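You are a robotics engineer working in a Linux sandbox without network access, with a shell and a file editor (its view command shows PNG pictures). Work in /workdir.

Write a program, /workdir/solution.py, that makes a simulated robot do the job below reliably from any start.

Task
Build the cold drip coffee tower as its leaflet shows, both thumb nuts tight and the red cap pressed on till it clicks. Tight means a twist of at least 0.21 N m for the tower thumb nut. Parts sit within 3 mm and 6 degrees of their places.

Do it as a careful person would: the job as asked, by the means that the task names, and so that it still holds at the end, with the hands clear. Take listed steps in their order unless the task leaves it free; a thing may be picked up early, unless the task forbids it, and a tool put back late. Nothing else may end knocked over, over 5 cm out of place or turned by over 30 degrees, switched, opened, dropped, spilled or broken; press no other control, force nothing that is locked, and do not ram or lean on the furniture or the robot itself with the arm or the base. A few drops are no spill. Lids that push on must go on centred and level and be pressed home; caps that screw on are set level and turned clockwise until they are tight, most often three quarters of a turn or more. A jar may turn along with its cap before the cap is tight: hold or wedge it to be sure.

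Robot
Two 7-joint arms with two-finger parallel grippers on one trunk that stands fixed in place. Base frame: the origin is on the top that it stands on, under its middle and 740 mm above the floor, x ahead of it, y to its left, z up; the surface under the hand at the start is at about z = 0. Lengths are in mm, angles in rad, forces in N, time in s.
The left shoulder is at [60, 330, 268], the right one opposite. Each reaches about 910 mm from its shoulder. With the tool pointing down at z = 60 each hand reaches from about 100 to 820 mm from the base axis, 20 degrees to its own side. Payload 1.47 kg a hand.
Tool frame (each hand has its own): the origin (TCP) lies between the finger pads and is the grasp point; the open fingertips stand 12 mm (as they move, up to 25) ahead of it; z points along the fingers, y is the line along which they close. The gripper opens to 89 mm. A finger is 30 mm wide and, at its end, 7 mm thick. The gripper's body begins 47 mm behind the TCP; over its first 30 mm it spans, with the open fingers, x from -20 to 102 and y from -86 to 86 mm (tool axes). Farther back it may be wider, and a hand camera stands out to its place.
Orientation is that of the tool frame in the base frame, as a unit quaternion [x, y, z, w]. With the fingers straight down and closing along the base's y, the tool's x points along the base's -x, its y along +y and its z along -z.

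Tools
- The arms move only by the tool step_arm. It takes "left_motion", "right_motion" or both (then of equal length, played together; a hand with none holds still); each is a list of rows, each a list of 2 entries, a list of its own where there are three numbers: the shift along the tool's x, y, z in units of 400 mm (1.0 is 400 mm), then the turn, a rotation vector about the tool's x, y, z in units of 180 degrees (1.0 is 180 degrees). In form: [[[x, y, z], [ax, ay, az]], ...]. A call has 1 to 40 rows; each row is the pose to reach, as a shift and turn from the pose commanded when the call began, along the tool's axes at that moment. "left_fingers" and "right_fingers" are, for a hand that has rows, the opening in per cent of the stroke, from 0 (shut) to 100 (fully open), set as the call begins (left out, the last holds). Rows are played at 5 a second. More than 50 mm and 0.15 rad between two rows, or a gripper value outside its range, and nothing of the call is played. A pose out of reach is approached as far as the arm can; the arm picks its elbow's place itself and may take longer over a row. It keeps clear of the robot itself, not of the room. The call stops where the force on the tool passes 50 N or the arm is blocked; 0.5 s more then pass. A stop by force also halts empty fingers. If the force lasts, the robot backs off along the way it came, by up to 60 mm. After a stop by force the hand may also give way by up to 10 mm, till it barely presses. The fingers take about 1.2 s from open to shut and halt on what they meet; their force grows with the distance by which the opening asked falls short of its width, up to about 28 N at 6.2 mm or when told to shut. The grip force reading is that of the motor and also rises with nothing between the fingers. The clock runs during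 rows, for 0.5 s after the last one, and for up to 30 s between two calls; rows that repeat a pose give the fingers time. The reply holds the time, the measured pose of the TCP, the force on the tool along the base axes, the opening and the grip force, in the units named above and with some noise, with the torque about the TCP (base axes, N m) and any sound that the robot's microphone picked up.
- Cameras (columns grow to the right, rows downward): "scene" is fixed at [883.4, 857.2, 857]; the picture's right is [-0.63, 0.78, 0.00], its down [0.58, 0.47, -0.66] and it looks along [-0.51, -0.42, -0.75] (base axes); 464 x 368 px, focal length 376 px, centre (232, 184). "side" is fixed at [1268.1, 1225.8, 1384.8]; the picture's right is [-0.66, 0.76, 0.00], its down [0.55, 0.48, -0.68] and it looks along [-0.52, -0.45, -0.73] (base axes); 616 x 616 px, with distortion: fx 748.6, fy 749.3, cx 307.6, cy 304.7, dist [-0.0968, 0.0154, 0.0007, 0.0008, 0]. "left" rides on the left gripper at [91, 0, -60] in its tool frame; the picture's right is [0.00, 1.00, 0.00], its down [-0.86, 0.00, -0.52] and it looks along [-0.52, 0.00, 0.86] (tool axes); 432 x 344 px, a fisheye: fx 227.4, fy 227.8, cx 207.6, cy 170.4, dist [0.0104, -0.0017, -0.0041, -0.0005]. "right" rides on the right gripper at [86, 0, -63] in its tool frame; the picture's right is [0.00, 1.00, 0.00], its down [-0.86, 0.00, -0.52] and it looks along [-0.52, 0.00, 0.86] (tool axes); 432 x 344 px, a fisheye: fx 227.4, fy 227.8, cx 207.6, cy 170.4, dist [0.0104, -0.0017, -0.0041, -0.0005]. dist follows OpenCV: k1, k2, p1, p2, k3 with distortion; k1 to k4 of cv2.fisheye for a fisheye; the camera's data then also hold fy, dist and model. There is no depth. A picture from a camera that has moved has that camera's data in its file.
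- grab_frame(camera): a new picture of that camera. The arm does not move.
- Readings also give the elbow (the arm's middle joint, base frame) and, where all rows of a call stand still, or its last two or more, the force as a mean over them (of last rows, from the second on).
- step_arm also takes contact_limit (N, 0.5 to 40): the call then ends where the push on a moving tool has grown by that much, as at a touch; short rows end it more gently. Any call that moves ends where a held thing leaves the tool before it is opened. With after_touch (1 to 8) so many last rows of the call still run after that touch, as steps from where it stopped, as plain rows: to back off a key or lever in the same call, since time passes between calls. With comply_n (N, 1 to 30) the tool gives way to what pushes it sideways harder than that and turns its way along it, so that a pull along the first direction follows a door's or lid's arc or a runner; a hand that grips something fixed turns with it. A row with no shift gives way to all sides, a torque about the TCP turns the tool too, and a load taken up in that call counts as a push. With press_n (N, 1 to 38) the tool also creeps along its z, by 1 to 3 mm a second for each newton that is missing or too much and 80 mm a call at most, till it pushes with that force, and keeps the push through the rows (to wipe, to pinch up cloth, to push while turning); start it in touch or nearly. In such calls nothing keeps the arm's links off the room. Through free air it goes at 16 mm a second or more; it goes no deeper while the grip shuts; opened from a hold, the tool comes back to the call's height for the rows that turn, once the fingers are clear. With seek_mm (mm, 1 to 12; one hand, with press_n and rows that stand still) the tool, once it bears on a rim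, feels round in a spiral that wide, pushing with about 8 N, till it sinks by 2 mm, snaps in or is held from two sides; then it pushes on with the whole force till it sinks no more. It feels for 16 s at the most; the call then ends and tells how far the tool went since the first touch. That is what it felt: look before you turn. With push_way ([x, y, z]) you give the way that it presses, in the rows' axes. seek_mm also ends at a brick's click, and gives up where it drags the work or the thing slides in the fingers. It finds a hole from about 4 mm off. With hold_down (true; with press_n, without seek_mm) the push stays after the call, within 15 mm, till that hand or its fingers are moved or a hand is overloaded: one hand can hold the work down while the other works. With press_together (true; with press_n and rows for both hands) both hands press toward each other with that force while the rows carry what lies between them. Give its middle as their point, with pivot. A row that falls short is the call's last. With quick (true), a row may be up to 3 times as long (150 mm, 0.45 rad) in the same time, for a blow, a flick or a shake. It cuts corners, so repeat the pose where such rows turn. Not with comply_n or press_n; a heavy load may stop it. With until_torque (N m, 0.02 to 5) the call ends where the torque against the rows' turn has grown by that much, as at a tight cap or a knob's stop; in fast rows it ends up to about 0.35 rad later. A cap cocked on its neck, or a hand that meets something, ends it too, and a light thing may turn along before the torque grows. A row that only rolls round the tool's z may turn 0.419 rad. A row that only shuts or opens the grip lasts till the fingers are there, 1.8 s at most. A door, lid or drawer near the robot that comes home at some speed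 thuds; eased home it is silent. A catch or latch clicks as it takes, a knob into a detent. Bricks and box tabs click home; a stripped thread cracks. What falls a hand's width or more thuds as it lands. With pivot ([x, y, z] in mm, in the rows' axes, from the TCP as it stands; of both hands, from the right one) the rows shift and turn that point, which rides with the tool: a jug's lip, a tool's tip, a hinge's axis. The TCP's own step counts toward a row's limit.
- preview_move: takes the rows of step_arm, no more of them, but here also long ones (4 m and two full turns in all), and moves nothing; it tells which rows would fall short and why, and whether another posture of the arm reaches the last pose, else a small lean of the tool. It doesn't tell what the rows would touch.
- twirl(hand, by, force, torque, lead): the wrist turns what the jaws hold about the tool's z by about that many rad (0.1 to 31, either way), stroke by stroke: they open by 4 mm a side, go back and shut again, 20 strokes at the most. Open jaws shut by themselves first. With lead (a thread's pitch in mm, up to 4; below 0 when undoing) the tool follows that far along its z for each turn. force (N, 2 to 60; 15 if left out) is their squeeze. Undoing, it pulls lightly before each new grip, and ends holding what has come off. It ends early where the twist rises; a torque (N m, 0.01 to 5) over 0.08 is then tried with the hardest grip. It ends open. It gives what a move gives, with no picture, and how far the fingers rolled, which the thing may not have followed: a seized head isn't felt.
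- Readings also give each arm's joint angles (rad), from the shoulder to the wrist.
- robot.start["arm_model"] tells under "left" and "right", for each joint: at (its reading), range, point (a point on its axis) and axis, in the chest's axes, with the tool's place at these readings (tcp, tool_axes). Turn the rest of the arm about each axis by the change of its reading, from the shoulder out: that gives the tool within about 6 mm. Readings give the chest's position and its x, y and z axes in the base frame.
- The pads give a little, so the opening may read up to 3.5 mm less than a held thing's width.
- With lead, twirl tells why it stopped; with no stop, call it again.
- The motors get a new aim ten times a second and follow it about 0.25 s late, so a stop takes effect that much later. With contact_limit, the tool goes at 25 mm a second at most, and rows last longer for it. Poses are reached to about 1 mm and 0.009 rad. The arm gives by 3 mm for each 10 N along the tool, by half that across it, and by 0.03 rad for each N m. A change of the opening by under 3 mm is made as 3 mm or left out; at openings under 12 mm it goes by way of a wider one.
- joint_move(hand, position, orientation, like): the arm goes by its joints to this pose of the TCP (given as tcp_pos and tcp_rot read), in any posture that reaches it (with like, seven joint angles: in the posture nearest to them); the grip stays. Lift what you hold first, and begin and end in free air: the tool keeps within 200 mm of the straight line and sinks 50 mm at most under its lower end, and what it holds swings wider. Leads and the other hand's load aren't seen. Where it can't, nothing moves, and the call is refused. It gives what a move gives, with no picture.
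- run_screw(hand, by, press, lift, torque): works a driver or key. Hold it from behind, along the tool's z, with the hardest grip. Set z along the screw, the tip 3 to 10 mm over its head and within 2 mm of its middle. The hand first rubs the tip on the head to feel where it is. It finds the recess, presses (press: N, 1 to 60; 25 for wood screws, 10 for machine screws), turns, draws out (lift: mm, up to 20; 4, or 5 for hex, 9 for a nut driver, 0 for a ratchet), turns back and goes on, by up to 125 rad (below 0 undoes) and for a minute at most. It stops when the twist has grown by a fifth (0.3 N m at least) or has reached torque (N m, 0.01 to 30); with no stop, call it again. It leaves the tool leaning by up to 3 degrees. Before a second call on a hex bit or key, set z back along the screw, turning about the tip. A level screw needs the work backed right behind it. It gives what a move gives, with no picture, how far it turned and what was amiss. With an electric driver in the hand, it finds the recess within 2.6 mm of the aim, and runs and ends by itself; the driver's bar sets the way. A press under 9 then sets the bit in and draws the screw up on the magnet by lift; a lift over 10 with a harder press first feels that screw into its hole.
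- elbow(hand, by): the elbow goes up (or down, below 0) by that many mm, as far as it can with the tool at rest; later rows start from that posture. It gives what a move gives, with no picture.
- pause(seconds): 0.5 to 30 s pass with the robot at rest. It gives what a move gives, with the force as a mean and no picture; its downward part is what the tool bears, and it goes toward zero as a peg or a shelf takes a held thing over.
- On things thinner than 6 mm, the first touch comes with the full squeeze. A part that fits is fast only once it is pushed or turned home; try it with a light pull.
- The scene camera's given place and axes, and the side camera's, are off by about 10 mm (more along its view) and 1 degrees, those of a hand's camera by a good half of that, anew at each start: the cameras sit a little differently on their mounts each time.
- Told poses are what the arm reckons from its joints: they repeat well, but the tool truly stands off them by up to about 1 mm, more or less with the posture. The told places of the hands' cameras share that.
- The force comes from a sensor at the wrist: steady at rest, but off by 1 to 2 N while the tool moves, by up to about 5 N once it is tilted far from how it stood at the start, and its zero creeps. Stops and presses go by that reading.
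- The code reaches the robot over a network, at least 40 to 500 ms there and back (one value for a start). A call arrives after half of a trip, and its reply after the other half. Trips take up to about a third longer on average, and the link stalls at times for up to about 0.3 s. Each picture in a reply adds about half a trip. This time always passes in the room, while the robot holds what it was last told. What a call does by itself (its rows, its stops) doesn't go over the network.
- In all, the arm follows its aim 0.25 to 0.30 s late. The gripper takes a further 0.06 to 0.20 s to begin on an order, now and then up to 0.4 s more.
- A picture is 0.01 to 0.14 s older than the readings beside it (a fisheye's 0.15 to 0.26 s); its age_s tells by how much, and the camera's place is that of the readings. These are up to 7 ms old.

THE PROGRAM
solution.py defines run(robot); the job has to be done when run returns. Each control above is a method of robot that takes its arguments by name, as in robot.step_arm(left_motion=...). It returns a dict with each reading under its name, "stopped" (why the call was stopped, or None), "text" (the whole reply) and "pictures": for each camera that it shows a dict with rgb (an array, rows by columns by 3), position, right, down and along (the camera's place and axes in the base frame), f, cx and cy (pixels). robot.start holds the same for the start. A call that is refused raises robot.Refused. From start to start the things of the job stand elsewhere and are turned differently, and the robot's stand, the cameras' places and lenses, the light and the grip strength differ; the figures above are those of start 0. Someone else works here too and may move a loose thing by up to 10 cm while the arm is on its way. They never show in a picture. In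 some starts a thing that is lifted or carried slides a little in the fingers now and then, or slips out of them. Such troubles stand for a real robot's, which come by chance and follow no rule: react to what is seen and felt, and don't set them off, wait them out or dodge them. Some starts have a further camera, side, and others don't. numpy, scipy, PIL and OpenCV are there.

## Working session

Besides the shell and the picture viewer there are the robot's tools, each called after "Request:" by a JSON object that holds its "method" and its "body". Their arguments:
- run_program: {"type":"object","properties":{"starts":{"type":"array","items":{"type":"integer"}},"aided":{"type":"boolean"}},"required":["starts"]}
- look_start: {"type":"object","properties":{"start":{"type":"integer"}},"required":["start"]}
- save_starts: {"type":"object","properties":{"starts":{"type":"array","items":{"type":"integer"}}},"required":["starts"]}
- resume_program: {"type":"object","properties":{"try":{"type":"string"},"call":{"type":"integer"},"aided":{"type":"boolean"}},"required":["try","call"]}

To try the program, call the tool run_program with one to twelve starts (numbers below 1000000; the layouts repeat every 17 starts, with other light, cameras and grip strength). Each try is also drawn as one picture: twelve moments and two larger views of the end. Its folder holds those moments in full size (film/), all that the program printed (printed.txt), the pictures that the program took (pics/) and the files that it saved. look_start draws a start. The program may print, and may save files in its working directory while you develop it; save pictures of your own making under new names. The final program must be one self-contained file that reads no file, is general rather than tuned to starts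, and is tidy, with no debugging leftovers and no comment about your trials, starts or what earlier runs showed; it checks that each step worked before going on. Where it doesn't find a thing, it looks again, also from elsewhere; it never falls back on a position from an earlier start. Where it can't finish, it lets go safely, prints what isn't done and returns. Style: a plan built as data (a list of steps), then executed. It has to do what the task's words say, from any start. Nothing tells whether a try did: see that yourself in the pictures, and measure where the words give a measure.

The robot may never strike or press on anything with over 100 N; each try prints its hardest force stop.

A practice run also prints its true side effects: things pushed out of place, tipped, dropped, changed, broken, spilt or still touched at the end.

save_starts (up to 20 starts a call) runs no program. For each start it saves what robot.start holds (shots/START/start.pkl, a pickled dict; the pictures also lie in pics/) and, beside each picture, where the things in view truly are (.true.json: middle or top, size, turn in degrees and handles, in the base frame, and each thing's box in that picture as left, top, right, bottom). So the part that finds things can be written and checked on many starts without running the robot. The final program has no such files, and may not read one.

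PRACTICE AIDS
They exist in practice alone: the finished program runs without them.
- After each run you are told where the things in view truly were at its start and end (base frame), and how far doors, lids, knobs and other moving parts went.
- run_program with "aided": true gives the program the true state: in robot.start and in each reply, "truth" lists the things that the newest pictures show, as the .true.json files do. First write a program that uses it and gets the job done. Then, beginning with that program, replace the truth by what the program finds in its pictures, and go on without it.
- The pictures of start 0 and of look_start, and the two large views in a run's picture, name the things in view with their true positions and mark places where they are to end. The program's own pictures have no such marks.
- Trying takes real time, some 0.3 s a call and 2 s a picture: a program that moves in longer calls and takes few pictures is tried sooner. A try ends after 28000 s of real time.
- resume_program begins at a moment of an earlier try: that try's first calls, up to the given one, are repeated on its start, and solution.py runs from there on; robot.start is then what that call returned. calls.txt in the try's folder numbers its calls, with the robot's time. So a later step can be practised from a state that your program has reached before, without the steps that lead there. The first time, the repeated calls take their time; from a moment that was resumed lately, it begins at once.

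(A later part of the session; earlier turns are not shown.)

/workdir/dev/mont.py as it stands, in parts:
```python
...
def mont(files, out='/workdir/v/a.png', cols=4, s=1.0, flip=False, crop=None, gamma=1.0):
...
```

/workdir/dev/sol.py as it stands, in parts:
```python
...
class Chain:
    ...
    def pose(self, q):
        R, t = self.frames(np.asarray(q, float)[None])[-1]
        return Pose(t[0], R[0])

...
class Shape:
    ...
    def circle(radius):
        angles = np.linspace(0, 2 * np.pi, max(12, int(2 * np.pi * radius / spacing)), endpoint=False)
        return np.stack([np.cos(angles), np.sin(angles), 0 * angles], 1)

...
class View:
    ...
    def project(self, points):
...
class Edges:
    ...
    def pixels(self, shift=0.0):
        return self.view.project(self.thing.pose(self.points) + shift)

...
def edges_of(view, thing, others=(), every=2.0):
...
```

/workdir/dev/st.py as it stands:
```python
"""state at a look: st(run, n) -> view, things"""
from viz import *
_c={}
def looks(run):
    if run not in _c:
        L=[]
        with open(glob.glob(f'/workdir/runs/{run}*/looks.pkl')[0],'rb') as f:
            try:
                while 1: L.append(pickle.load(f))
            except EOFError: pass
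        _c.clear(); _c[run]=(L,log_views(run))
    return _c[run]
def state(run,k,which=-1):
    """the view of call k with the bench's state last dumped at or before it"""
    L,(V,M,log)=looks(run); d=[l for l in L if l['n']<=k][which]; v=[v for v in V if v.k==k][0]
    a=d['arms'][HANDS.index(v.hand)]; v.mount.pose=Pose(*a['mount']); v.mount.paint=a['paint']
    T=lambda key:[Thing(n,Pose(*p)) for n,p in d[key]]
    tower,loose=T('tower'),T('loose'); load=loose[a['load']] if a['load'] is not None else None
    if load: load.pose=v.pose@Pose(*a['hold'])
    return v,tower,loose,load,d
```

Request:
{"method": "run_program", "body": {"starts": [173,171,174,175,179,181,182,185,186,176], "aided": true}}

```text
start 173: the program ran to its end; ended at 1257 s after 639 calls; force stops 0; side effects: none; picture: runs/028_start173/film.png
truly, at the start (base frame, mm): drip tower base middle [274.0, 326.0, 106.0], turned -76.0 degrees; amber carafe middle [255.0, 32.0, 33.0], turned -116.0 degrees; tower shelf middle [128.0, 131.0, 6.0], turned -178.0 degrees; white filter cup middle [101.0, -48.0, 27.0], turned -142.0 degrees; stemmed sieve middle [190.0, -66.0, 32.0], turned -8.0 degrees; black drip spreader middle [407.0, -37.0, 8.0], turned 167.0 degrees; brass post sleeve middle [338.0, -109.0, 33.0], turned 160.0 degrees; brass post sleeve middle [403.0, 138.0, 33.0], turned 127.0 degrees; tower shelf middle [512.0, 213.0, 6.0], turned 60.0 degrees; clear water jar middle [705.0, 365.0, 34.0], turned -87.0 degrees; drip valve middle [771.0, 407.0, 44.0], turned 118.0 degrees; wooden jar lid middle [669.0, 574.0, 8.0], turned -128.0 degrees; tower thumb nut middle [432.0, 50.0, 8.0], turned -110.0 degrees; tower thumb nut middle [472.0, 424.0, 8.0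], turned 31.0 degrees; red valve cap middle [583.0, 137.0, 8.0], turned -73.0 degrees; cold drip tower leaflet middle [421.0, 658.0, 133.0], turned 44.0 degrees
truly, at the end (base frame, mm): drip tower base middle [274.0, 326.0, 106.0], turned -75.0 degrees; amber carafe middle [274.0, 327.0, 53.0], turned -71.0 degrees; tower shelf middle [275.0, 327.0, 112.0], turned -76.0 degrees; white filter cup middle [276.0, 327.0, 119.0], turned -38.0 degrees; stemmed sieve middle [275.0, 327.0, 128.0], turned 82.0 degrees; black drip spreader middle [276.0, 327.0, 147.0], turned -118.0 degrees; brass post sleeve middle [256.0, 394.0, 151.0], turned -129.0 degrees; brass post sleeve middle [292.0, 259.0, 151.0], turned 172.0 degrees; tower shelf middle [274.0, 326.0, 190.0], turned 104.0 degrees; clear water jar middle [274.0, 326.0, 212.0], turned -73.0 degrees; drip valve middle [274.0, 325.0, 226.0], turned 57.0 degrees; wooden jar lid middle [274.0, 326.0, 248.0], turned -128.0 degrees; tower thumb nut middle [256.0, 394.0, 203.0], turned -25.0 degrees; tower thumb nut middle [292.0, 259.0, 203.0], turned -5.0 degrees; red valve cap middle [274.0, 325.0, 271.0], turned -29.0 degrees; cold drip tower leaflet middle [421.0, 658.0, 133.0], turned 44.0 degrees
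[44] set the carafe: the carafe is not where it was
[632] press the cap: the cap is not to be seen on the valve
[636] press the cap: the cap is not to be seen on the valve
[636] press the cap: no arm can get at the cap
[636] press the cap: no arm can get at the cap
[636] press the cap: no arm can get at the cap
[636] press the cap: no arm can get at the cap
[636] press the cap: no arm can get at the cap
[636] press the cap: no arm can get at the cap
[636] GAVE UP press the cap gave up after 8 tries
[636] Stopped: gave up after 8 tries.
[639] Not done: press the cap

start 171: the program ran to its end; ended at 1155 s after 492 calls; force stops 0; side effects: none; picture: runs/028_start171/film.png
truly, at the start (base frame, mm): drip tower base middle [350.0, 310.0, 106.0], turned -87.0 degrees; amber carafe middle [235.0, 379.0, 33.0], turned 177.0 degrees; tower shelf middle [289.0, 96.0, 6.0], turned 78.0 degrees; white filter cup middle [464.0, -3.0, 27.0], turned -77.0 degrees; stemmed sieve middle [375.0, -57.0, 32.0], turned 177.0 degrees; black drip spreader middle [505.0, 241.0, 8.0], turned -123.0 degrees; brass post sleeve middle [492.0, 568.0, 33.0], turned 162.0 degrees; brass post sleeve middle [385.0, 84.0, 33.0], turned 103.0 degrees; tower shelf middle [240.0, 563.0, 6.0], turned -75.0 degrees; clear water jar middle [427.0, 491.0, 34.0], turned -112.0 degrees; drip valve middle [463.0, 405.0, 44.0], turned -148.0 degrees; wooden jar lid middle [425.0, 724.0, 8.0], turned -95.0 degrees; tower thumb nut middle [163.0, 276.0, 8.0], turned -110.0 degrees; tower thumb nut middle [530.0, 425.0, 8.0], turned -178.0 degrees; red valve cap middle [395.0, 624.0, 8.0], turned 122.0 degrees
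truly, at the end (base frame, mm): drip tower base middle [350.0, 310.0, 106.0], turned -87.0 degrees; amber carafe middle [351.0, 309.0, 53.0], turned 164.0 degrees; tower shelf middle [351.0, 310.0, 112.0], turned -88.0 degrees; white filter cup middle [351.0, 310.0, 119.0], turned -45.0 degrees; stemmed sieve middle [352.0, 310.0, 128.0], turned -136.0 degrees; black drip spreader middle [351.0, 309.0, 147.0], turned -91.0 degrees; brass post sleeve middle [347.0, 379.0, 151.0], turned 145.0 degrees; brass post sleeve middle [354.0, 239.0, 151.0], turned 121.0 degrees; tower shelf middle [350.0, 310.0, 190.0], turned -87.0 degrees; clear water jar middle [350.0, 310.0, 212.0], turned -139.0 degrees; drip valve middle [351.0, 311.0, 226.0], turned -161.0 degrees; wooden jar lid middle [350.0, 310.0, 248.0], turned -153.0 degrees; tower thumb nut middle [353.0, 240.0, 203.0], turned -97.0 degrees; tower thumb nut middle [347.0, 380.0, 203.0], turned 100.0 degrees; red valve cap middle [351.0, 310.0, 271.0], turned 49.0 degrees
[489] press the cap: the cap is not to be seen on the valve
[489] press the cap: no arm can get at the cap
[489] press the cap: no arm can get at the cap
[489] press the cap: no arm can get at the cap
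[489] press the cap: no arm can get at the cap
[489] press the cap: no arm can get at the cap
[489] press the cap: no arm can get at the cap
[489] press the cap: no arm can get at the cap
[489] GAVE UP press the cap gave up after 8 tries
[489] Stopped: gave up after 8 tries.
[492] Not done: press the cap

start 174: the program ran to its end; ended at 1343 s after 626 calls; force stops 0; side effects: none; picture: runs/028_start174/film.png
truly, at the start (base frame, mm): drip tower base middle [263.0, 292.0, 106.0], turned -156.0 degrees; amber carafe middle [213.0, 444.0, 33.0], turned -164.0 degrees; tower shelf middle [123.0, 122.0, 6.0], turned -173.0 degrees; white filter cup middle [284.0, 37.0, 27.0], turned -81.0 degrees; stemmed sieve middle [450.0, 364.0, 32.0], turned -34.0 degrees; black drip spreader middle [411.0, 60.0, 8.0], turned -88.0 degrees; brass post sleeve middle [494.0, 526.0, 33.0], turned 75.0 degrees; brass post sleeve middle [481.0, 634.0, 33.0], turned -55.0 degrees; tower shelf middle [328.0, 595.0, 6.0], turned -5.0 degrees; clear water jar middle [486.0, 211.0, 34.0], turned -164.0 degrees; drip valve middle [261.0, 714.0, 44.0], turned 40.0 degrees; wooden jar lid middle [521.0, 753.0, 8.0], turned -156.0 degrees; tower thumb nut middle [332.0, 152.0, 8.0], turned 179.0 degrees; tower thumb nut middle [517.0, 466.0, 8.0], turned 147.0 degrees; red valve cap middle [265.0, 520.0, 8.0], turned 141.0 degrees
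truly, at the end (base frame, mm): drip tower base middle [263.0, 292.0, 106.0], turned -155.0 degrees; amber carafe middle [263.0, 292.0, 53.0], turned 175.0 degrees; tower shelf middle [263.0, 292.0, 112.0], turned -156.0 degrees; white filter cup middle [264.0, 292.0, 119.0], turned -71.0 degrees; stemmed sieve middle [264.0, 292.0, 128.0], turned -84.0 degrees; black drip spreader middle [263.0, 292.0, 147.0], turned -64.0 degrees; brass post sleeve middle [199.0, 263.0, 151.0], turned 1.0 degrees; brass post sleeve middle [326.0, 322.0, 151.0], turned -123.0 degrees; tower shelf middle [262.0, 292.0, 190.0], turned -155.0 degrees; clear water jar middle [263.0, 293.0, 212.0], turned -169.0 degrees; drip valve middle [264.0, 292.0, 226.0], turned -41.0 degrees; wooden jar lid middle [264.0, 293.0, 248.0], turned 109.0 degrees; tower thumb nut middle [199.0, 263.0, 203.0], turned -175.0 degrees; tower thumb nut middle [326.0, 322.0, 203.0], turned 101.0 degrees; red valve cap middle [263.0, 292.0, 271.0], turned 55.0 degrees; cold drip tower leaflet middle [58.0, 730.0, 133.0], turned 95.0 degrees
[621] press the cap: the cap is not to be seen on the valve
[621] press the cap: no arm can get at the cap
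[621] press the cap: no arm can get at the cap
[621] press the cap: no arm can get at the cap
[621] press the cap: no arm can get at the cap
[621] press the cap: no arm can get at the cap
[621] press the cap: no arm can get at the cap
[621] press the cap: no arm can get at the cap
[621] GAVE UP press the cap gave up after 8 tries
[621] Stopped: gave up after 8 tries.
[626] Not done: press the cap

start 175: the program ran to its end; ended at 1733 s after 793 calls; force stops 0; side effects: none; picture: runs/028_start175/film.png
truly, at the start (base frame, mm): drip tower base middle [313.0, 115.0, 106.0], turned -175.0 degrees; amber carafe middle [364.0, 0.0, 33.0], turned 177.0 degrees; tower shelf middle [216.0, -191.0, 6.0], turned -93.0 degrees; white filter cup middle [138.0, -47.0, 27.0], turned 96.0 degrees; stemmed sieve middle [330.0, -94.0, 32.0], turned 165.0 degrees; black drip spreader middle [333.0, -226.0, 8.0], turned 170.0 degrees; brass post sleeve middle [303.0, 316.0, 33.0], turned 77.0 degrees; brass post sleeve middle [304.0, -9.0, 33.0], turned 171.0 degrees; tower shelf middle [246.0, 461.0, 6.0], turned -103.0 degrees; clear water jar middle [147.0, 48.0, 34.0], turned 56.0 degrees; drip valve middle [191.0, 588.0, 44.0], turned -4.0 degrees; wooden jar lid middle [150.0, 234.0, 8.0], turned -110.0 degrees; tower thumb nut middle [312.0, -295.0, 8.0], turned -1.0 degrees; tower thumb nut middle [54.0, 181.0, 8.0], turned 123.0 degrees; red valve cap middle [375.0, 438.0, 8.0], turned 144.0 degrees
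truly, at the end (base frame, mm): drip tower base middle [313.0, 116.0, 106.0], turned -175.0 degrees; amber carafe middle [313.0, 115.0, 53.0], turned 132.0 degrees; tower shelf middle [313.0, 115.0, 112.0], turned -175.0 degrees; white filter cup middle [313.0, 115.0, 119.0], turned 131.0 degrees; stemmed sieve middle [313.0, 115.0, 128.0], turned -175.0 degrees; black drip spreader middle [313.0, 114.0, 147.0], turned -138.0 degrees; brass post sleeve middle [243.0, 109.0, 151.0], turned 82.0 degrees; brass post sleeve middle [382.0, 121.0, 151.0], turned 32.0 degrees; tower shelf middle [312.0, 116.0, 190.0], turned -176.0 degrees; clear water jar middle [314.0, 115.0, 212.0], turned 92.0 degrees; drip valve middle [314.0, 116.0, 226.0], turned -105.0 degrees; wooden jar lid middle [313.0, 115.0, 248.0], turned -1.0 degrees; tower thumb nut middle [382.0, 121.0, 203.0], turned 25.0 degrees; tower thumb nut middle [243.0, 110.0, 203.0], turned 152.0 degrees; red valve cap middle [313.0, 115.0, 271.0], turned 89.0 degrees
[174] set the sleeve on one post: the sleeve slipped out of the fingers
[364] set the shelf: the shelf slipped out of the fingers
[677] set the lid: the right hand did not get where it was sent (out of reach)
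[710] set the lid: the right hand did not get where it was sent (out of reach)
[788] press the cap: the cap is not to be seen on the valve
[788] press the cap: no arm can get at the cap
[788] press the cap: no arm can get at the cap
[788] press the cap: no arm can get at the cap
[788] press the cap: no arm can get at the cap
[788] press the cap: no arm can get at the cap
[788] press the cap: no arm can get at the cap
[788] press the cap: no arm can get at the cap
[788] GAVE UP press the cap gave up after 8 tries
[788] Stopped: gave up after 8 tries.
[793] Not done: press the cap

start 179: the program ran to its end; ended at 1103 s after 568 calls; force stops 0; side effects: none; picture: runs/028_start179/film.png
truly, at the start (base frame, mm): drip tower base middle [274.0, 401.0, 106.0], turned -171.0 degrees; amber carafe middle [510.0, 291.0, 33.0], turned -43.0 degrees; tower shelf middle [222.0, 43.0, 6.0], turned -77.0 degrees; white filter cup middle [505.0, -33.0, 27.0], turned 33.0 degrees; stemmed sieve middle [337.0, 133.0, 32.0], turned 110.0 degrees; black drip spreader middle [392.0, -32.0, 8.0], turned -70.0 degrees; brass post sleeve middle [191.0, 211.0, 33.0], turned -148.0 degrees; brass post sleeve middle [520.0, 522.0, 33.0], turned 127.0 degrees; tower shelf middle [244.0, 705.0, 6.0], turned -134.0 degrees; clear water jar middle [405.0, 701.0, 34.0], turned -61.0 degrees; drip valve middle [468.0, 549.0, 44.0], turned 1.0 degrees; wooden jar lid middle [496.0, 429.0, 8.0], turned 145.0 degrees; tower thumb nut middle [297.0, 263.0, 8.0], turned 85.0 degrees; tower thumb nut middle [316.0, 543.0, 8.0], turned 152.0 degrees; red valve cap middle [488.0, 687.0, 8.0], turned -100.0 degrees; cold drip tower leaflet middle [13.0, 637.0, 133.0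], turned 82.0 degrees
truly, at the end (base frame, mm): drip tower base middle [272.0, 400.0, 106.0], turned -170.0 degrees; amber carafe middle [272.0, 401.0, 53.0], turned 72.0 degrees; tower shelf middle [272.0, 400.0, 190.0], turned -171.0 degrees; white filter cup middle [272.0, 401.0, 119.0], turned 117.0 degrees; stemmed sieve middle [272.0, 401.0, 128.0], turned 178.0 degrees; black drip spreader middle [272.0, 401.0, 147.0], turned 15.0 degrees; brass post sleeve middle [202.0, 389.0, 151.0], turned -87.0 degrees; brass post sleeve middle [340.0, 412.0, 151.0], turned 122.0 degrees; tower shelf middle [272.0, 401.0, 112.0], turned 9.0 degrees; clear water jar middle [272.0, 400.0, 212.0], turned -67.0 degrees; drip valve middle [273.0, 401.0, 226.0], turned 41.0 degrees; wooden jar lid middle [272.0, 401.0, 248.0], turned -146.0 degrees; tower thumb nut middle [203.0, 389.0, 203.0], turned 105.0 degrees; tower thumb nut middle [341.0, 412.0, 203.0], turned 125.0 degrees; red valve cap middle [273.0, 401.0, 270.0], turned -107.0 degrees
[564] press the cap: the left hand did not get where it was sent (out of reach)
[568] The tower is built.

start 181: the program ran to its end; ended at 1076 s after 570 calls; force stops 0; side effects: none; picture: runs/028_start181/film.png
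truly, at the start (base frame, mm): drip tower base middle [281.0, 324.0, 106.0], turned -133.0 degrees; amber carafe middle [388.0, 48.0, 33.0], turned 10.0 degrees; tower shelf middle [140.0, 140.0, 6.0], turned -121.0 degrees; white filter cup middle [234.0, 45.0, 27.0], turned -166.0 degrees; stemmed sieve middle [319.0, -58.0, 32.0], turned -29.0 degrees; black drip spreader middle [170.0, -127.0, 8.0], turned 60.0 degrees; brass post sleeve middle [418.0, 221.0, 33.0], turned 47.0 degrees; brass post sleeve middle [598.0, 167.0, 33.0], turned -44.0 degrees; tower shelf middle [556.0, 310.0, 6.0], turned -131.0 degrees; clear water jar middle [693.0, 409.0, 34.0], turned 86.0 degrees; drip valve middle [717.0, 327.0, 44.0], turned -105.0 degrees; wooden jar lid middle [579.0, 490.0, 8.0], turned 107.0 degrees; tower thumb nut middle [402.0, 275.0, 8.0], turned -114.0 degrees; tower thumb nut middle [517.0, 69.0, 8.0], turned 77.0 degrees; red valve cap middle [686.0, 279.0, 8.0], turned -99.0 degrees; cold drip tower leaflet middle [449.0, 656.0, 133.0], turned 42.0 degrees
truly, at the end (base frame, mm): drip tower base middle [280.0, 324.0, 106.0], turned -133.0 degrees; amber carafe middle [281.0, 323.0, 53.0], turned 72.0 degrees; tower shelf middle [281.0, 324.0, 112.0], turned -134.0 degrees; white filter cup middle [282.0, 324.0, 119.0], turned -89.0 degrees; stemmed sieve middle [281.0, 324.0, 128.0], turned 62.0 degrees; black drip spreader middle [282.0, 324.0, 147.0], turned 152.0 degrees; brass post sleeve middle [232.0, 273.0, 151.0], turned 70.0 degrees; brass post sleeve middle [328.0, 375.0, 151.0], turned -5.0 degrees; tower shelf middle [281.0, 324.0, 190.0], turned -134.0 degrees; clear water jar middle [281.0, 325.0, 212.0], turned 103.0 degrees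; drip valve middle [282.0, 325.0, 226.0], turned -88.0 degrees; wooden jar lid middle [281.0, 324.0, 248.0], turned 108.0 degrees; tower thumb nut middle [233.0, 273.0, 203.0], turned -102.0 degrees; tower thumb nut middle [328.0, 375.0, 203.0], turned 120.0 degrees; red valve cap middle [281.0, 326.0, 271.0], turned -81.0 degrees; cold drip tower leaflet middle [449.0, 656.0, 133.0], turned 42.0 degrees
[566] press the cap: the left hand did not get where it was sent (out of reach)
[566] press the cap: no arm can get at the cap
[566] press the cap: no arm can get at the cap
[566] press the cap: no arm can get at the cap
[566] press the cap: no arm can get at the cap
[566] press the cap: no arm can get at the cap
[566] press the cap: no arm can get at the cap
[566] press the cap: no arm can get at the cap
[566] GAVE UP press the cap gave up after 8 tries
[566] Stopped: gave up after 8 tries.
[570] Not done: press the cap

start 182: the program ran to its end; ended at 1145 s after 583 calls; force stops 0; side effects: none; picture: runs/028_start182/film.png
truly, at the start (base frame, mm): drip tower base middle [240.0, 285.0, 106.0], turned 84.0 degrees; amber carafe middle [230.0, -101.0, 33.0], turned 85.0 degrees; tower shelf middle [68.0, 153.0, 6.0], turned 88.0 degrees; white filter cup middle [172.0, -8.0, 27.0], turned -19.0 degrees; stemmed sieve middle [398.0, 4.0, 32.0], turned 164.0 degrees; black drip spreader middle [271.0, -187.0, 8.0], turned 96.0 degrees; brass post sleeve middle [214.0, 58.0, 33.0], turned 67.0 degrees; brass post sleeve middle [90.0, 462.0, 33.0], turned -138.0 degrees; tower shelf middle [181.0, 625.0, 6.0], turned -110.0 degrees; clear water jar middle [363.0, 282.0, 34.0], turned -82.0 degrees; drip valve middle [440.0,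 389.0, 44.0], turned 152.0 degrees; wooden jar lid middle [215.0, 460.0, 8.0], turned -94.0 degrees; tower thumb nut middle [210.0, 118.0, 8.0], turned 165.0 degrees; tower thumb nut middle [397.0, 596.0, 8.0], turned 118.0 degrees; red valve cap middle [391.0, 454.0, 8.0], turned -97.0 degrees; cold drip tower leaflet middle [-146.0, 489.0, 133.0], turned 79.0 degrees
truly, at the end (base frame, mm): drip tower base middle [239.0, 285.0, 106.0], turned 84.0 degrees; amber carafe middle [239.0, 284.0, 53.0], turned 169.0 degrees; tower shelf middle [240.0, 285.0, 112.0], turned -96.0 degrees; white filter cup middle [240.0, 285.0, 119.0], turned -9.0 degrees; stemmed sieve middle [240.0, 285.0, 128.0], turned -157.0 degrees; black drip spreader middle [240.0, 285.0, 147.0], turned 151.0 degrees; brass post sleeve middle [233.0, 215.0, 151.0], turned 78.0 degrees; brass post sleeve middle [246.0, 355.0, 151.0], turned 157.0 degrees; tower shelf middle [240.0, 284.0, 190.0], turned -96.0 degrees; clear water jar middle [240.0, 285.0, 212.0], turned -91.0 degrees; drip valve middle [240.0, 284.0, 226.0], turned 131.0 degrees; wooden jar lid middle [240.0, 284.0, 248.0], turned -125.0 degrees; tower thumb nut middle [233.0, 215.0, 203.0], turned 140.0 degrees; tower thumb nut middle [246.0, 355.0, 203.0], turned 48.0 degrees; red valve cap middle [240.0, 284.0, 271.0], turned -132.0 degrees
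[580] press the cap: the cap is not to be seen on the valve
[580] press the cap: no arm can get at the cap
[580] press the cap: no arm can get at the cap
[580] press the cap: no arm can get at the cap
[580] press the cap: no arm can get at the cap
[580] press the cap: no arm can get at the cap
[580] press the cap: no arm can get at the cap
[580] press the cap: no arm can get at the cap
[580] GAVE UP press the cap gave up after 8 tries
[580] Stopped: gave up after 8 tries.
[583] Not done: press the cap

start 185: the program ran to its end; ended at 1268 s after 590 calls; force stops 0; side effects: none; picture: runs/028_start185/film.png
truly, at the start (base frame, mm): drip tower base middle [291.0, 283.0, 106.0], turned -12.0 degrees; amber carafe middle [539.0, 377.0, 33.0], turned 75.0 degrees; tower shelf middle [147.0, 19.0, 6.0], turned 96.0 degrees; white filter cup middle [493.0, 6.0, 27.0], turned 150.0 degrees; stemmed sieve middle [466.0, 292.0, 32.0], turned 15.0 degrees; black drip spreader middle [371.0, 147.0, 8.0], turned -18.0 degrees; brass post sleeve middle [366.0, 498.0, 33.0], turned -133.0 degrees; brass post sleeve middle [481.0, 456.0, 33.0], turned 109.0 degrees; tower shelf middle [227.0, 493.0, 6.0], turned -100.0 degrees; clear water jar middle [464.0, 522.0, 34.0], turned 172.0 degrees; drip valve middle [400.0, 708.0, 44.0], turned 127.0 degrees; wooden jar lid middle [493.0, 648.0, 8.0], turned 44.0 degrees; tower thumb nut middle [330.0, 53.0, 8.0], turned 23.0 degrees; tower thumb nut middle [334.0, 589.0, 8.0], turned 139.0 degrees; red valve cap middle [317.0, 393.0, 8.0], turned 115.0 degrees
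truly, at the end (base frame, mm): drip tower base middle [289.0, 284.0, 106.0], turned -13.0 degrees; amber carafe middle [289.0, 285.0, 53.0], turned 17.0 degrees; tower shelf middle [289.0, 284.0, 190.0], turned 166.0 degrees; white filter cup middle [289.0, 284.0, 119.0], turned 152.0 degrees; stemmed sieve middle [289.0, 284.0, 128.0], turned -14.0 degrees; black drip spreader middle [289.0, 285.0, 147.0], turned -47.0 degrees; brass post sleeve middle [357.0, 269.0, 151.0], turned 173.0 degrees; brass post sleeve middle [220.0, 301.0, 151.0], turned 36.0 degrees; tower shelf middle [289.0, 285.0, 112.0], turned -14.0 degrees; clear water jar middle [289.0, 284.0, 212.0], turned 84.0 degrees; drip valve middle [289.0, 284.0, 226.0], turned 53.0 degrees; wooden jar lid middle [288.0, 284.0, 248.0], turned -28.0 degrees; tower thumb nut middle [357.0, 268.0, 203.0], turned 55.0 degrees; tower thumb nut middle [220.0, 301.0, 203.0], turned 30.0 degrees; red valve cap middle [289.0, 284.0, 271.0], turned 78.0 degrees
[72] set the shelf: the shelf is not where it was
[582] press the cap: the cap is not to be seen on the valve
[586] press the cap: the cap is not to be seen on the valve
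[586] press the cap: no arm can get at the cap
[586] press the cap: no arm can get at the cap
[586] press the cap: no arm can get at the cap
[586] press the cap: no arm can get at the cap
[586] press the cap: no arm can get at the cap
[586] press the cap: no arm can get at the cap
[586] GAVE UP press the cap gave up after 8 tries
[586] Stopped: gave up after 8 tries.
[590] Not done: press the cap

start 186: the program ran to its end; ended at 1154 s after 619 calls; force stops 0; side effects: none; picture: runs/028_start186/film.png
truly, at the start (base frame, mm): drip tower base middle [244.0, 301.0, 106.0], turned -80.0 degrees; amber carafe middle [494.0, 345.0, 33.0], turned -90.0 degrees; tower shelf middle [218.0, 19.0, 6.0], turned -110.0 degrees; white filter cup middle [425.0, 207.0, 27.0], turned 38.0 degrees; stemmed sieve middle [455.0, 100.0, 32.0], turned -122.0 degrees; black drip spreader middle [346.0, 99.0, 8.0], turned 26.0 degrees; brass post sleeve middle [540.0, 68.0, 33.0], turned 136.0 degrees; brass post sleeve middle [505.0, 545.0, 33.0], turned 56.0 degrees; tower shelf middle [346.0, 713.0, 6.0], turned 130.0 degrees; clear water jar middle [413.0, 545.0, 34.0], turned 94.0 degrees; drip valve middle [322.0, 515.0, 44.0], turned 117.0 degrees; wooden jar lid middle [415.0, 309.0, 8.0], turned -168.0 degrees; tower thumb nut middle [513.0, 265.0, 8.0], turned 77.0 degrees; tower thumb nut middle [387.0, 427.0, 8.0], turned -83.0 degrees; red valve cap middle [522.0, 433.0, 8.0], turned 19.0 degrees
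truly, at the end (base frame, mm): drip tower base middle [244.0, 301.0, 106.0], turned -80.0 degrees; amber carafe middle [244.0, 301.0, 53.0], turned -80.0 degrees; tower shelf middle [244.0, 301.0, 112.0], turned -81.0 degrees; white filter cup middle [244.0, 302.0, 119.0], turned 77.0 degrees; stemmed sieve middle [244.0, 302.0, 128.0], turned -53.0 degrees; black drip spreader middle [244.0, 302.0, 147.0], turned 81.0 degrees; brass post sleeve middle [233.0, 370.0, 151.0], turned 166.0 degrees; brass post sleeve middle [256.0, 232.0, 151.0], turned 3.0 degrees; tower shelf middle [244.0, 301.0, 190.0], turned 99.0 degrees; clear water jar middle [245.0, 302.0, 212.0], turned 58.0 degrees; drip valve middle [245.0, 302.0, 226.0], turned 36.0 degrees; wooden jar lid middle [245.0, 301.0, 248.0], turned -68.0 degrees; tower thumb nut middle [232.0, 370.0, 203.0], turned 113.0 degrees; tower thumb nut middle [256.0, 232.0, 203.0], turned -107.0 degrees; red valve cap middle [245.0, 302.0, 270.0], turned 104.0 degrees; cold drip tower leaflet middle [27.0, 636.0, 133.0], turned 88.0 degrees
[619] The tower is built.

start 176: the program ran to its end; ended at 1128 s after 590 calls; force stops 0; side effects: none; picture: runs/028_start176/film.png
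truly, at the start (base frame, mm): drip tower base middle [267.0, 394.0, 106.0], turned -9.0 degrees; amber carafe middle [379.0, 143.0, 33.0], turned 176.0 degrees; tower shelf middle [88.0, 187.0, 6.0], turned 146.0 degrees; white filter cup middle [521.0, 60.0, 27.0], turned 17.0 degrees; stemmed sieve middle [417.0, 272.0, 32.0], turned 159.0 degrees; black drip spreader middle [279.0, 180.0, 8.0], turned -4.0 degrees; brass post sleeve middle [341.0, 258.0, 33.0], turned 20.0 degrees; brass post sleeve middle [454.0, 568.0, 33.0], turned -66.0 degrees; tower shelf middle [312.0, 564.0, 6.0], turned -154.0 degrees; clear water jar middle [287.0, 707.0, 34.0], turned -104.0 degrees; drip valve middle [396.0, 752.0, 44.0], turned -170.0 degrees; wooden jar lid middle [473.0, 697.0, 8.0], turned -81.0 degrees; tower thumb nut middle [387.0, 69.0, 8.0], turned 102.0 degrees; tower thumb nut middle [439.0, 393.0, 8.0], turned -140.0 degrees; red valve cap middle [522.0, 419.0, 8.0], turned -32.0 degrees
truly, at the end (base frame, mm): drip tower base middle [267.0, 394.0, 106.0], turned -9.0 degrees; amber carafe middle [268.0, 394.0, 53.0], turned -133.0 degrees; tower shelf middle [268.0, 394.0, 190.0], turned -9.0 degrees; white filter cup middle [268.0, 396.0, 119.0], turned 158.0 degrees; stemmed sieve middle [268.0, 395.0, 128.0], turned -179.0 degrees; black drip spreader middle [267.0, 395.0, 147.0], turned 63.0 degrees; brass post sleeve middle [336.0, 384.0, 151.0], turned 41.0 degrees; brass post sleeve middle [198.0, 404.0, 151.0], turned 58.0 degrees; tower shelf middle [268.0, 395.0, 112.0], turned -9.0 degrees; clear water jar middle [267.0, 393.0, 212.0], turned -113.0 degrees; drip valve middle [267.0, 394.0, 226.0], turned -164.0 degrees; wooden jar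 lid middle [268.0, 393.0, 248.0], turned -74.0 degrees; tower thumb nut middle [198.0, 405.0, 203.0], turned 176.0 degrees; tower thumb nut middle [337.0, 384.0, 203.0], turned -124.0 degrees; red valve cap middle [267.0, 394.0, 271.0], turned 5.0 degrees
[587] press the cap: the cap is not to be seen on the valve
[587] press the cap: no arm can get at the cap
[587] press the cap: no arm can get at the cap
[587] press the cap: no arm can get at the cap
[587] press the cap: no arm can get at the cap
[587] press the cap: no arm can get at the cap
[587] press the cap: no arm can get at the cap
[587] press the cap: no arm can get at the cap
[587] GAVE UP press the cap gave up after 8 tries
[587] Stopped: gave up after 8 tries.
[590] Not done: press the cap
```

```bash
cd /workdir; for s in 173 171 174 175 179 181 182 185 186 176; do echo $s; grep -h -A12 'set the cap' runs/028_start$s/notes.txt | grep inspect | cut -c1-150; grep -h -A12 '== .*press the cap' runs/028_start$s/notes.txt | grep inspect| cut -c1-150; done; cd dev; python lg.py 028_start181 556 570 q | cut -c1-260;  python lg.py 028_start179 545 568 q | cut -c1-260; python - <<'E'
from st import *
ims=[]
for s,k in ((173,632),(171,489),(174,621),(175,788),(182,580),(185,582),(176,587),(186,None)):
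    run=f'028_start{s}'; L,(V,M,log)=looks(run); k=k or V[-1].k
    v,tower,loose,load,d=state(run,k); cap=[t for t in tower if t.kind=='cap'][0]
    e=edges_of(v,cap,tower); c=v.project(cap.pose([0,0,8])).astype(int)
    im=np.uint8(v.rgb[c[1]-70:c[1]+60,c[0]-65:c[0]+65,::-1]); im=cv2.resize(im,None,fx=3,fy=3,interpolation=cv2.INTER_CUBIC)
    for p in e.pixels(): cv2.circle(im,tuple(((p-c+[65,70]+.5)*3).astype(int)),1,(0,255,0),-1)
    ims.append(im)
mont(ims,cols=4)
E
```

```text
173
   627 inspect cap 0.68 seen-thought [ 0.6 -0.5  0.2] err [0.3 0.7 0.2] true z 263.0 tilt 0
   632 inspect cap 0.23 seen-thought [ 0.3 -0.8  3.1] err [ 0.1  0.6 -6.3] true z 263.0 tilt 0
   632 inspect cap 0.23 seen-thought [ 0.3 -0.8  3.1] err [ 0.1  0.6 -6.3] true z 263.0 tilt 0
   636 inspect cap 0.04 seen-thought [0. 0. 3.] err [  0.    1.9 -24.3] true z 263.0 tilt 0
171
   484 inspect cap 0.7 seen-thought [0.9 0.2 0.4] err [ 0.2 -0.1  0.4] true z 263.0 tilt 0
   489 inspect cap 0.0 seen-thought [ 0.  0. -3.] err [ -0.5  -0.1 -22.6] true z 263.0 tilt 0
   489 inspect cap 0.0 seen-thought [ 0.  0. -3.] err [ -0.5  -0.1 -22.6] true z 263.0 tilt 0
174
   616 inspect cap 0.66 seen-thought [0.4 0.4 0.8] err [ 1.5 -0.5  0.8] true z 263.0 tilt 0
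   621 inspect cap 0.19 seen-thought [-0.1  0.6  3.8] err [  0.9   0.2 -14.4] true z 263.0 tilt 0
   621 inspect cap 0.19 seen-thought [-0.1  0.6  3.8] err [  0.9   0.2 -14.4] true z 263.0 tilt 0
175
   783 inspect cap 0.7 seen-thought [ 0.6  0.1 -0.1] err [ 0.7  0.5 -0.1] true z 263.0 tilt 0
   788 inspect cap 0.05 seen-thought [-0.1  0.  -2.9] err [ -0.4   0.3 -32.2] true z 263.0 tilt 0
   788 inspect cap 0.05 seen-thought [-0.1  0.  -2.9] err [ -0.4   0.3 -32.2] true z 263.0 tilt 0
179
   558 inspect cap 0.67 seen-thought [0.5 0.5 0.2] err [0.1 0.1 0.2] true z 263.0 tilt 0
   563 inspect cap 0.29 seen-thought [-0.4 -0.7  4.1] err [ -0.4  -1.4 -16.3] true z 263.0 tilt 0
181
   560 inspect cap 0.65 seen-thought [ 0.4  0.7 -0. ] err [ 0.2 -0.  -0. ] true z 263.0 tilt 0
   565 inspect cap 0.34 seen-thought [-0.9  0.3  3.1] err [ -0.3  -0.6 -10.3] true z 263.0 tilt 0
   565 inspect cap 0.34 seen-thought [-0.9  0.3  3.1] err [ -0.3  -0.6 -10.3] true z 263.0 tilt 0
182
   575 inspect cap 0.68 seen-thought [0.1 0.1 0.5] err [-0.9 -0.8  0.5] true z 263.0 tilt 0
   580 inspect cap 0.13 seen-thought [0.  0.3 3.3] err [ -1.1  -1.  -13.6] true z 263.0 tilt 0
   580 inspect cap 0.13 seen-thought [0.  0.3 3.3] err [ -1.1  -1.  -13.6] true z 263.0 tilt 0
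185
   577 inspect cap 0.73 seen-thought [ 0.3 -0.9  1.3] err [-0.1  0.2  1.3] true z 263.0 tilt 0
   582 inspect cap 0.21 seen-thought [ 0.   0.3 -3.4] err [  0.    1.8 -10.9] true z 263.0 tilt 0
   582 inspect cap 0.21 seen-thought [ 0.   0.3 -3.4] err [  0.    1.8 -10.9] true z 263.0 tilt 0
   586 inspect cap 0.11 seen-thought [-0.  -0.1  0.1] err [ -0.5   1.5 -21.7] true z 263.0 tilt 0
186
   590 inspect cap 0.56 seen-thought [0.5 0.4 1.2] err [-0.6 -0.6  1.2] true z 263.0 tilt 0
   599 inspect cap 0.34 seen-thought [-0.6  0.3  3.8] err [-0.1  0.3 -2.3] true z 263.0 tilt 0
   599 inspect cap 0.34 seen-thought [-0.6  0.3  3.8] err [-0.1  0.3 -2.3] true z 263.0 tilt 0
176
   582 inspect cap 0.69 seen-thought [-0.3  0.1  0.9] err [-0.4  1.1  0.9] true z 263.0 tilt 0
   587 inspect cap 0.0 seen-thought [ 0.  0. -3.] err [  0.    0.3 -17.9] true z 263.0 tilt 0
   587 inspect cap 0.0 seen-thought [ 0.  0. -3.] err [  0.    0.3 -17.9] true z 263.0 tilt 0
556 1047s step_ l 1x [-0.1  0.1  2. ] | [280.9, 325.0, 298.5] F [0.0, 1.5, 0.6] o 21.6   [-0.56, -1.0, 0.35, 2.53, 0.29, 1.58, 0.96]
557 1049s step_ l 8x [-0.   0.  11.2] contact_limit=4.0 | [281.2, 325.0, 290.8] F [0.0, 1.7, 1.1] o 21.6 stopped in row 8 (left hand): CONTACT  [-0.56, -1.01, 0.36, 2.56, 0.3, 1.56, 0.97]
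558 1051s step_ l 3x [0. 0. 0.] fingers=34.5 | [281.2, 325.0, 290.8] F [0.0, 1.6, 0.4] o 30.5   [-0.56, -1.01, 0.36, 2.56, 0.3, 1.56, 0.97]
559 1052s step_ l 5x [  0.1  -0.  -25. ] | [280.7, 324.7, 315.6] F [-0.1, 1.5, 0.4] o 30.5   [-0.56, -0.99, 0.34, 2.48, 0.28, 1.62, 0.97]
560 pic left
561 1057s step_ l 1x [  0.  -0. -10.] | [280.5, 324.8, 325.5] F [-0.1, 1.5, 0.3] o 30.5   [-0.57, -0.98, 0.33, 2.45, 0.27, 1.64, 0.97]
562 1058s joint l like [-0.52, -0.96, 0.3, 2.44, 0.25, 1.64, 1.0] got [-0.504, -0.962, 0.298, 2.443, 0.244, 1.635, 1.018] | [280.8, 324.0, 327.5] F [0.1, 1.6, 0.2] o 30.5   
563 1060s step_ l 5x [0. 0. 0.] fingers=0.0 | [280.7, 323.9, 327.4] F [-0.1, 1.5, 0.4] o 0.0   [-0.5, -0.96, 0.3, 2.44, 0.24, 1.64, 1.02]
564 1061s step_ l 3x [-0.  0.  3.] | [280.5, 324.1, 324.4] F [0.1, 1.3, 0.5] o 0.0   [-0.5, -0.96, 0.3, 2.45, 0.25, 1.63, 1.02]
565 pic left
566 1063s step_ l 5x [ 0.2 -0.1 29.4] | [281.9, 323.9, 303.4] F [-1.7, 1.6, 16.8] o 0.0   [-0.49, -0.99, 0.31, 2.53, 0.26, 1.57, 1.01]
567 1072s step_ l 1x [  0.1   0.1 -10. ] | [281.0, 324.8, 304.4] F [-0.3, 1.3, 0.5] o 0.0   [-0.5, -0.98, 0.31, 2.52, 0.26, 1.58, 1.01]
568 1073s joint l like [-0.57, -0.73, 0.18, 2.21, 0.17, 1.65, 0.68] got [-0.553, -0.726, 0.173, 2.204, 0.161, 1.649, 0.691] | [317.9, 387.9, 380.9] F [0.3, 1.9, 0.2] o 0.0   
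569 1074s joint l like [-0.64, -0.48, 0.06, 1.89, 0.07, 1.72, 0.35] got [-0.616, -0.473, 0.044, 1.888, 0.065, 1.719, 0.358] | [336.6, 486.5, 436.1] F [0.0, 1.5, 0.1] o 0.0   
570 1076s joint l like [-0.71, -0.22, -0.07, 1.58, -0.02, 1.79, 0.02] got [-0.644, -0.225, -0.126, 1.574, -0.028, 1.787, 0.033] | [325.1, 603.2, 468.6] F [0.0, 1.4, 0.4] o 0.0   
545 pic left
546 1071s step_ l 7x [ 0.3 -0.4 13.9] | [271.8, 401.6, 300.4] F [-0.1, 0.0, -0.1] o 21.6   [-0.86, -0.98, 0.32, 2.52, 0.27, 1.57, 0.27]
547 pic left
548 1073s step_ l 1x [-0.1  0.4  2. ] | [271.7, 401.5, 298.3] F [0.2, -0.2, 0.1] o 21.6   [-0.86, -0.98, 0.33, 2.53, 0.27, 1.56, 0.27]
549 1075s step_ l 8x [-0.   0.1 11.2] contact_limit=4.0 | [271.9, 401.3, 295.6] F [0.4, -0.1, -0.2] o 21.6 stopped in row 5 (left hand): CONTACT  [-0.86, -0.98, 0.33, 2.54, 0.27, 1.56, 0.28]
550 1076s step_ l 1x [ 0.  -0.  -1.5] | [271.8, 401.1, 297.0] F [0.4, 0.2, -0.1] o 21.6   [-0.86, -0.98, 0.33, 2.54, 0.27, 1.56, 0.28]
551 1077s step_ l 2x [-0.7 -1.   0. ] contact_limit=4.0 | [270.6, 400.6, 297.2] F [0.2, 0.3, 0.5] o 21.6   [-0.86, -0.99, 0.32, 2.54, 0.27, 1.56, 0.27]
552 1078s step_ l 7x [-0.   0.1  9.8] contact_limit=4.0 | [271.2, 401.0, 295.8] F [0.4, 0.1, 0.0] o 21.6 stopped in row 4 (left hand): CONTACT  [-0.85, -0.98, 0.32, 2.54, 0.27, 1.56, 0.28]
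553 1079s step_ l 1x [ 0.  -0.  -1.5] | [271.2, 401.2, 296.8] F [0.4, 0.0, -0.1] o 21.6   [-0.85, -0.98, 0.32, 2.54, 0.27, 1.56, 0.28]
554 1081s step_ l 3x [ 1.4  1.9 -0. ] contact_limit=4.0 | [272.7, 401.5, 297.0] F [0.2, 0.1, 0.1] o 21.6   [-0.86, -0.98, 0.33, 2.54, 0.27, 1.56, 0.28]
555 1083s step_ l 7x [-0.   0.1  9.8] contact_limit=4.0 | [273.8, 401.6, 291.0] F [-0.1, -0.1, 1.0] o 21.6 stopped in row 7 (left hand): CONTACT  [-0.85, -0.98, 0.33, 2.55, 0.27, 1.54, 0.28]
556 1085s step_ l 3x [0. 0. 0.] fingers=34.5 | [273.0, 401.3, 290.9] F [0.4, 0.1, 0.1] o 30.4   [-0.85, -0.98, 0.33, 2.55, 0.27, 1.54, 0.28]
557 1086s step_ l 5x [  0.1  -0.1 -25. ] | [272.7, 401.5, 315.9] F [0.3, -0.1, -0.1] o 30.4   [-0.85, -0.96, 0.31, 2.48, 0.25, 1.6, 0.29]
558 pic left
559 1090s step_ l 1x [  0.   -0.1 -10. ] | [272.7, 401.3, 325.9] F [0.4, -0.2, -0.1] o 30.4   [-0.85, -0.95, 0.3, 2.44, 0.24, 1.62, 0.29]
560 1092s joint l like [-1.23, -1.08, 0.47, 2.42, 0.42, 1.74, 0.29] got [-1.173, -1.059, 0.45, 2.424, 0.391, 1.717, 0.333] | [271.3, 400.2, 327.1] F [0.3, 0.1, -0.2] o 30.4   
561 1094s step_ l 5x [0. 0. 0.] fingers=0.0 | [271.2, 400.2, 327.1] F [0.4, 0.1, -0.3] o 0.0   [-1.17, -1.06, 0.45, 2.42, 0.39, 1.72, 0.33]
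562 1095s step_ l 3x [-0.  0.  3.] | [271.1, 400.1, 324.0] F [0.4, -0.1, 0.1] o 0.0   [-1.17, -1.06, 0.45, 2.44, 0.39, 1.71, 0.33]
563 pic left
564 1098s step_ l 6x [-0.9  0.3 36.4] | [273.7, 400.2, 302.3] F [-2.8, -1.3, 27.1] o 0.0  snap [-1.15, -1.09, 0.47, 2.51, 0.42, 1.65, 0.34]
565 1099s step_ l 1x [ 0.1  0.  -5. ] | [272.9, 399.9, 302.4] F [-1.5, -0.1, 20.0] o 0.0   [-1.14, -1.09, 0.47, 2.51, 0.41, 1.65, 0.34]
566 1100s joint l like [-1.09, -0.8, 0.31, 2.2, 0.28, 1.7, 0.23] got [-1.068, -0.794, 0.297, 2.196, 0.267, 1.696, 0.237] | [288.6, 450.5, 388.2] F [0.2, 0.3, 0.1] o 0.0   
567 1102s joint l like [-1.04, -0.51, 0.15, 1.89, 0.14, 1.74, 0.12] got [-1.03, -0.508, 0.141, 1.883, 0.136, 1.747, 0.12] | [285.5, 541.3, 445.3] F [0.2, -0.3, -0.1] o 0.0   
568 1103s joint l like [-0.98, -0.22, -0.01, 1.57, 0.0, 1.79, 0.0] got [-0.956, -0.218, -0.04, 1.571, 0.0, 1.794, 0.012] | [265.5, 649.7, 468.0] F [0.6, 0.1, -0.1] o 0.0   
```

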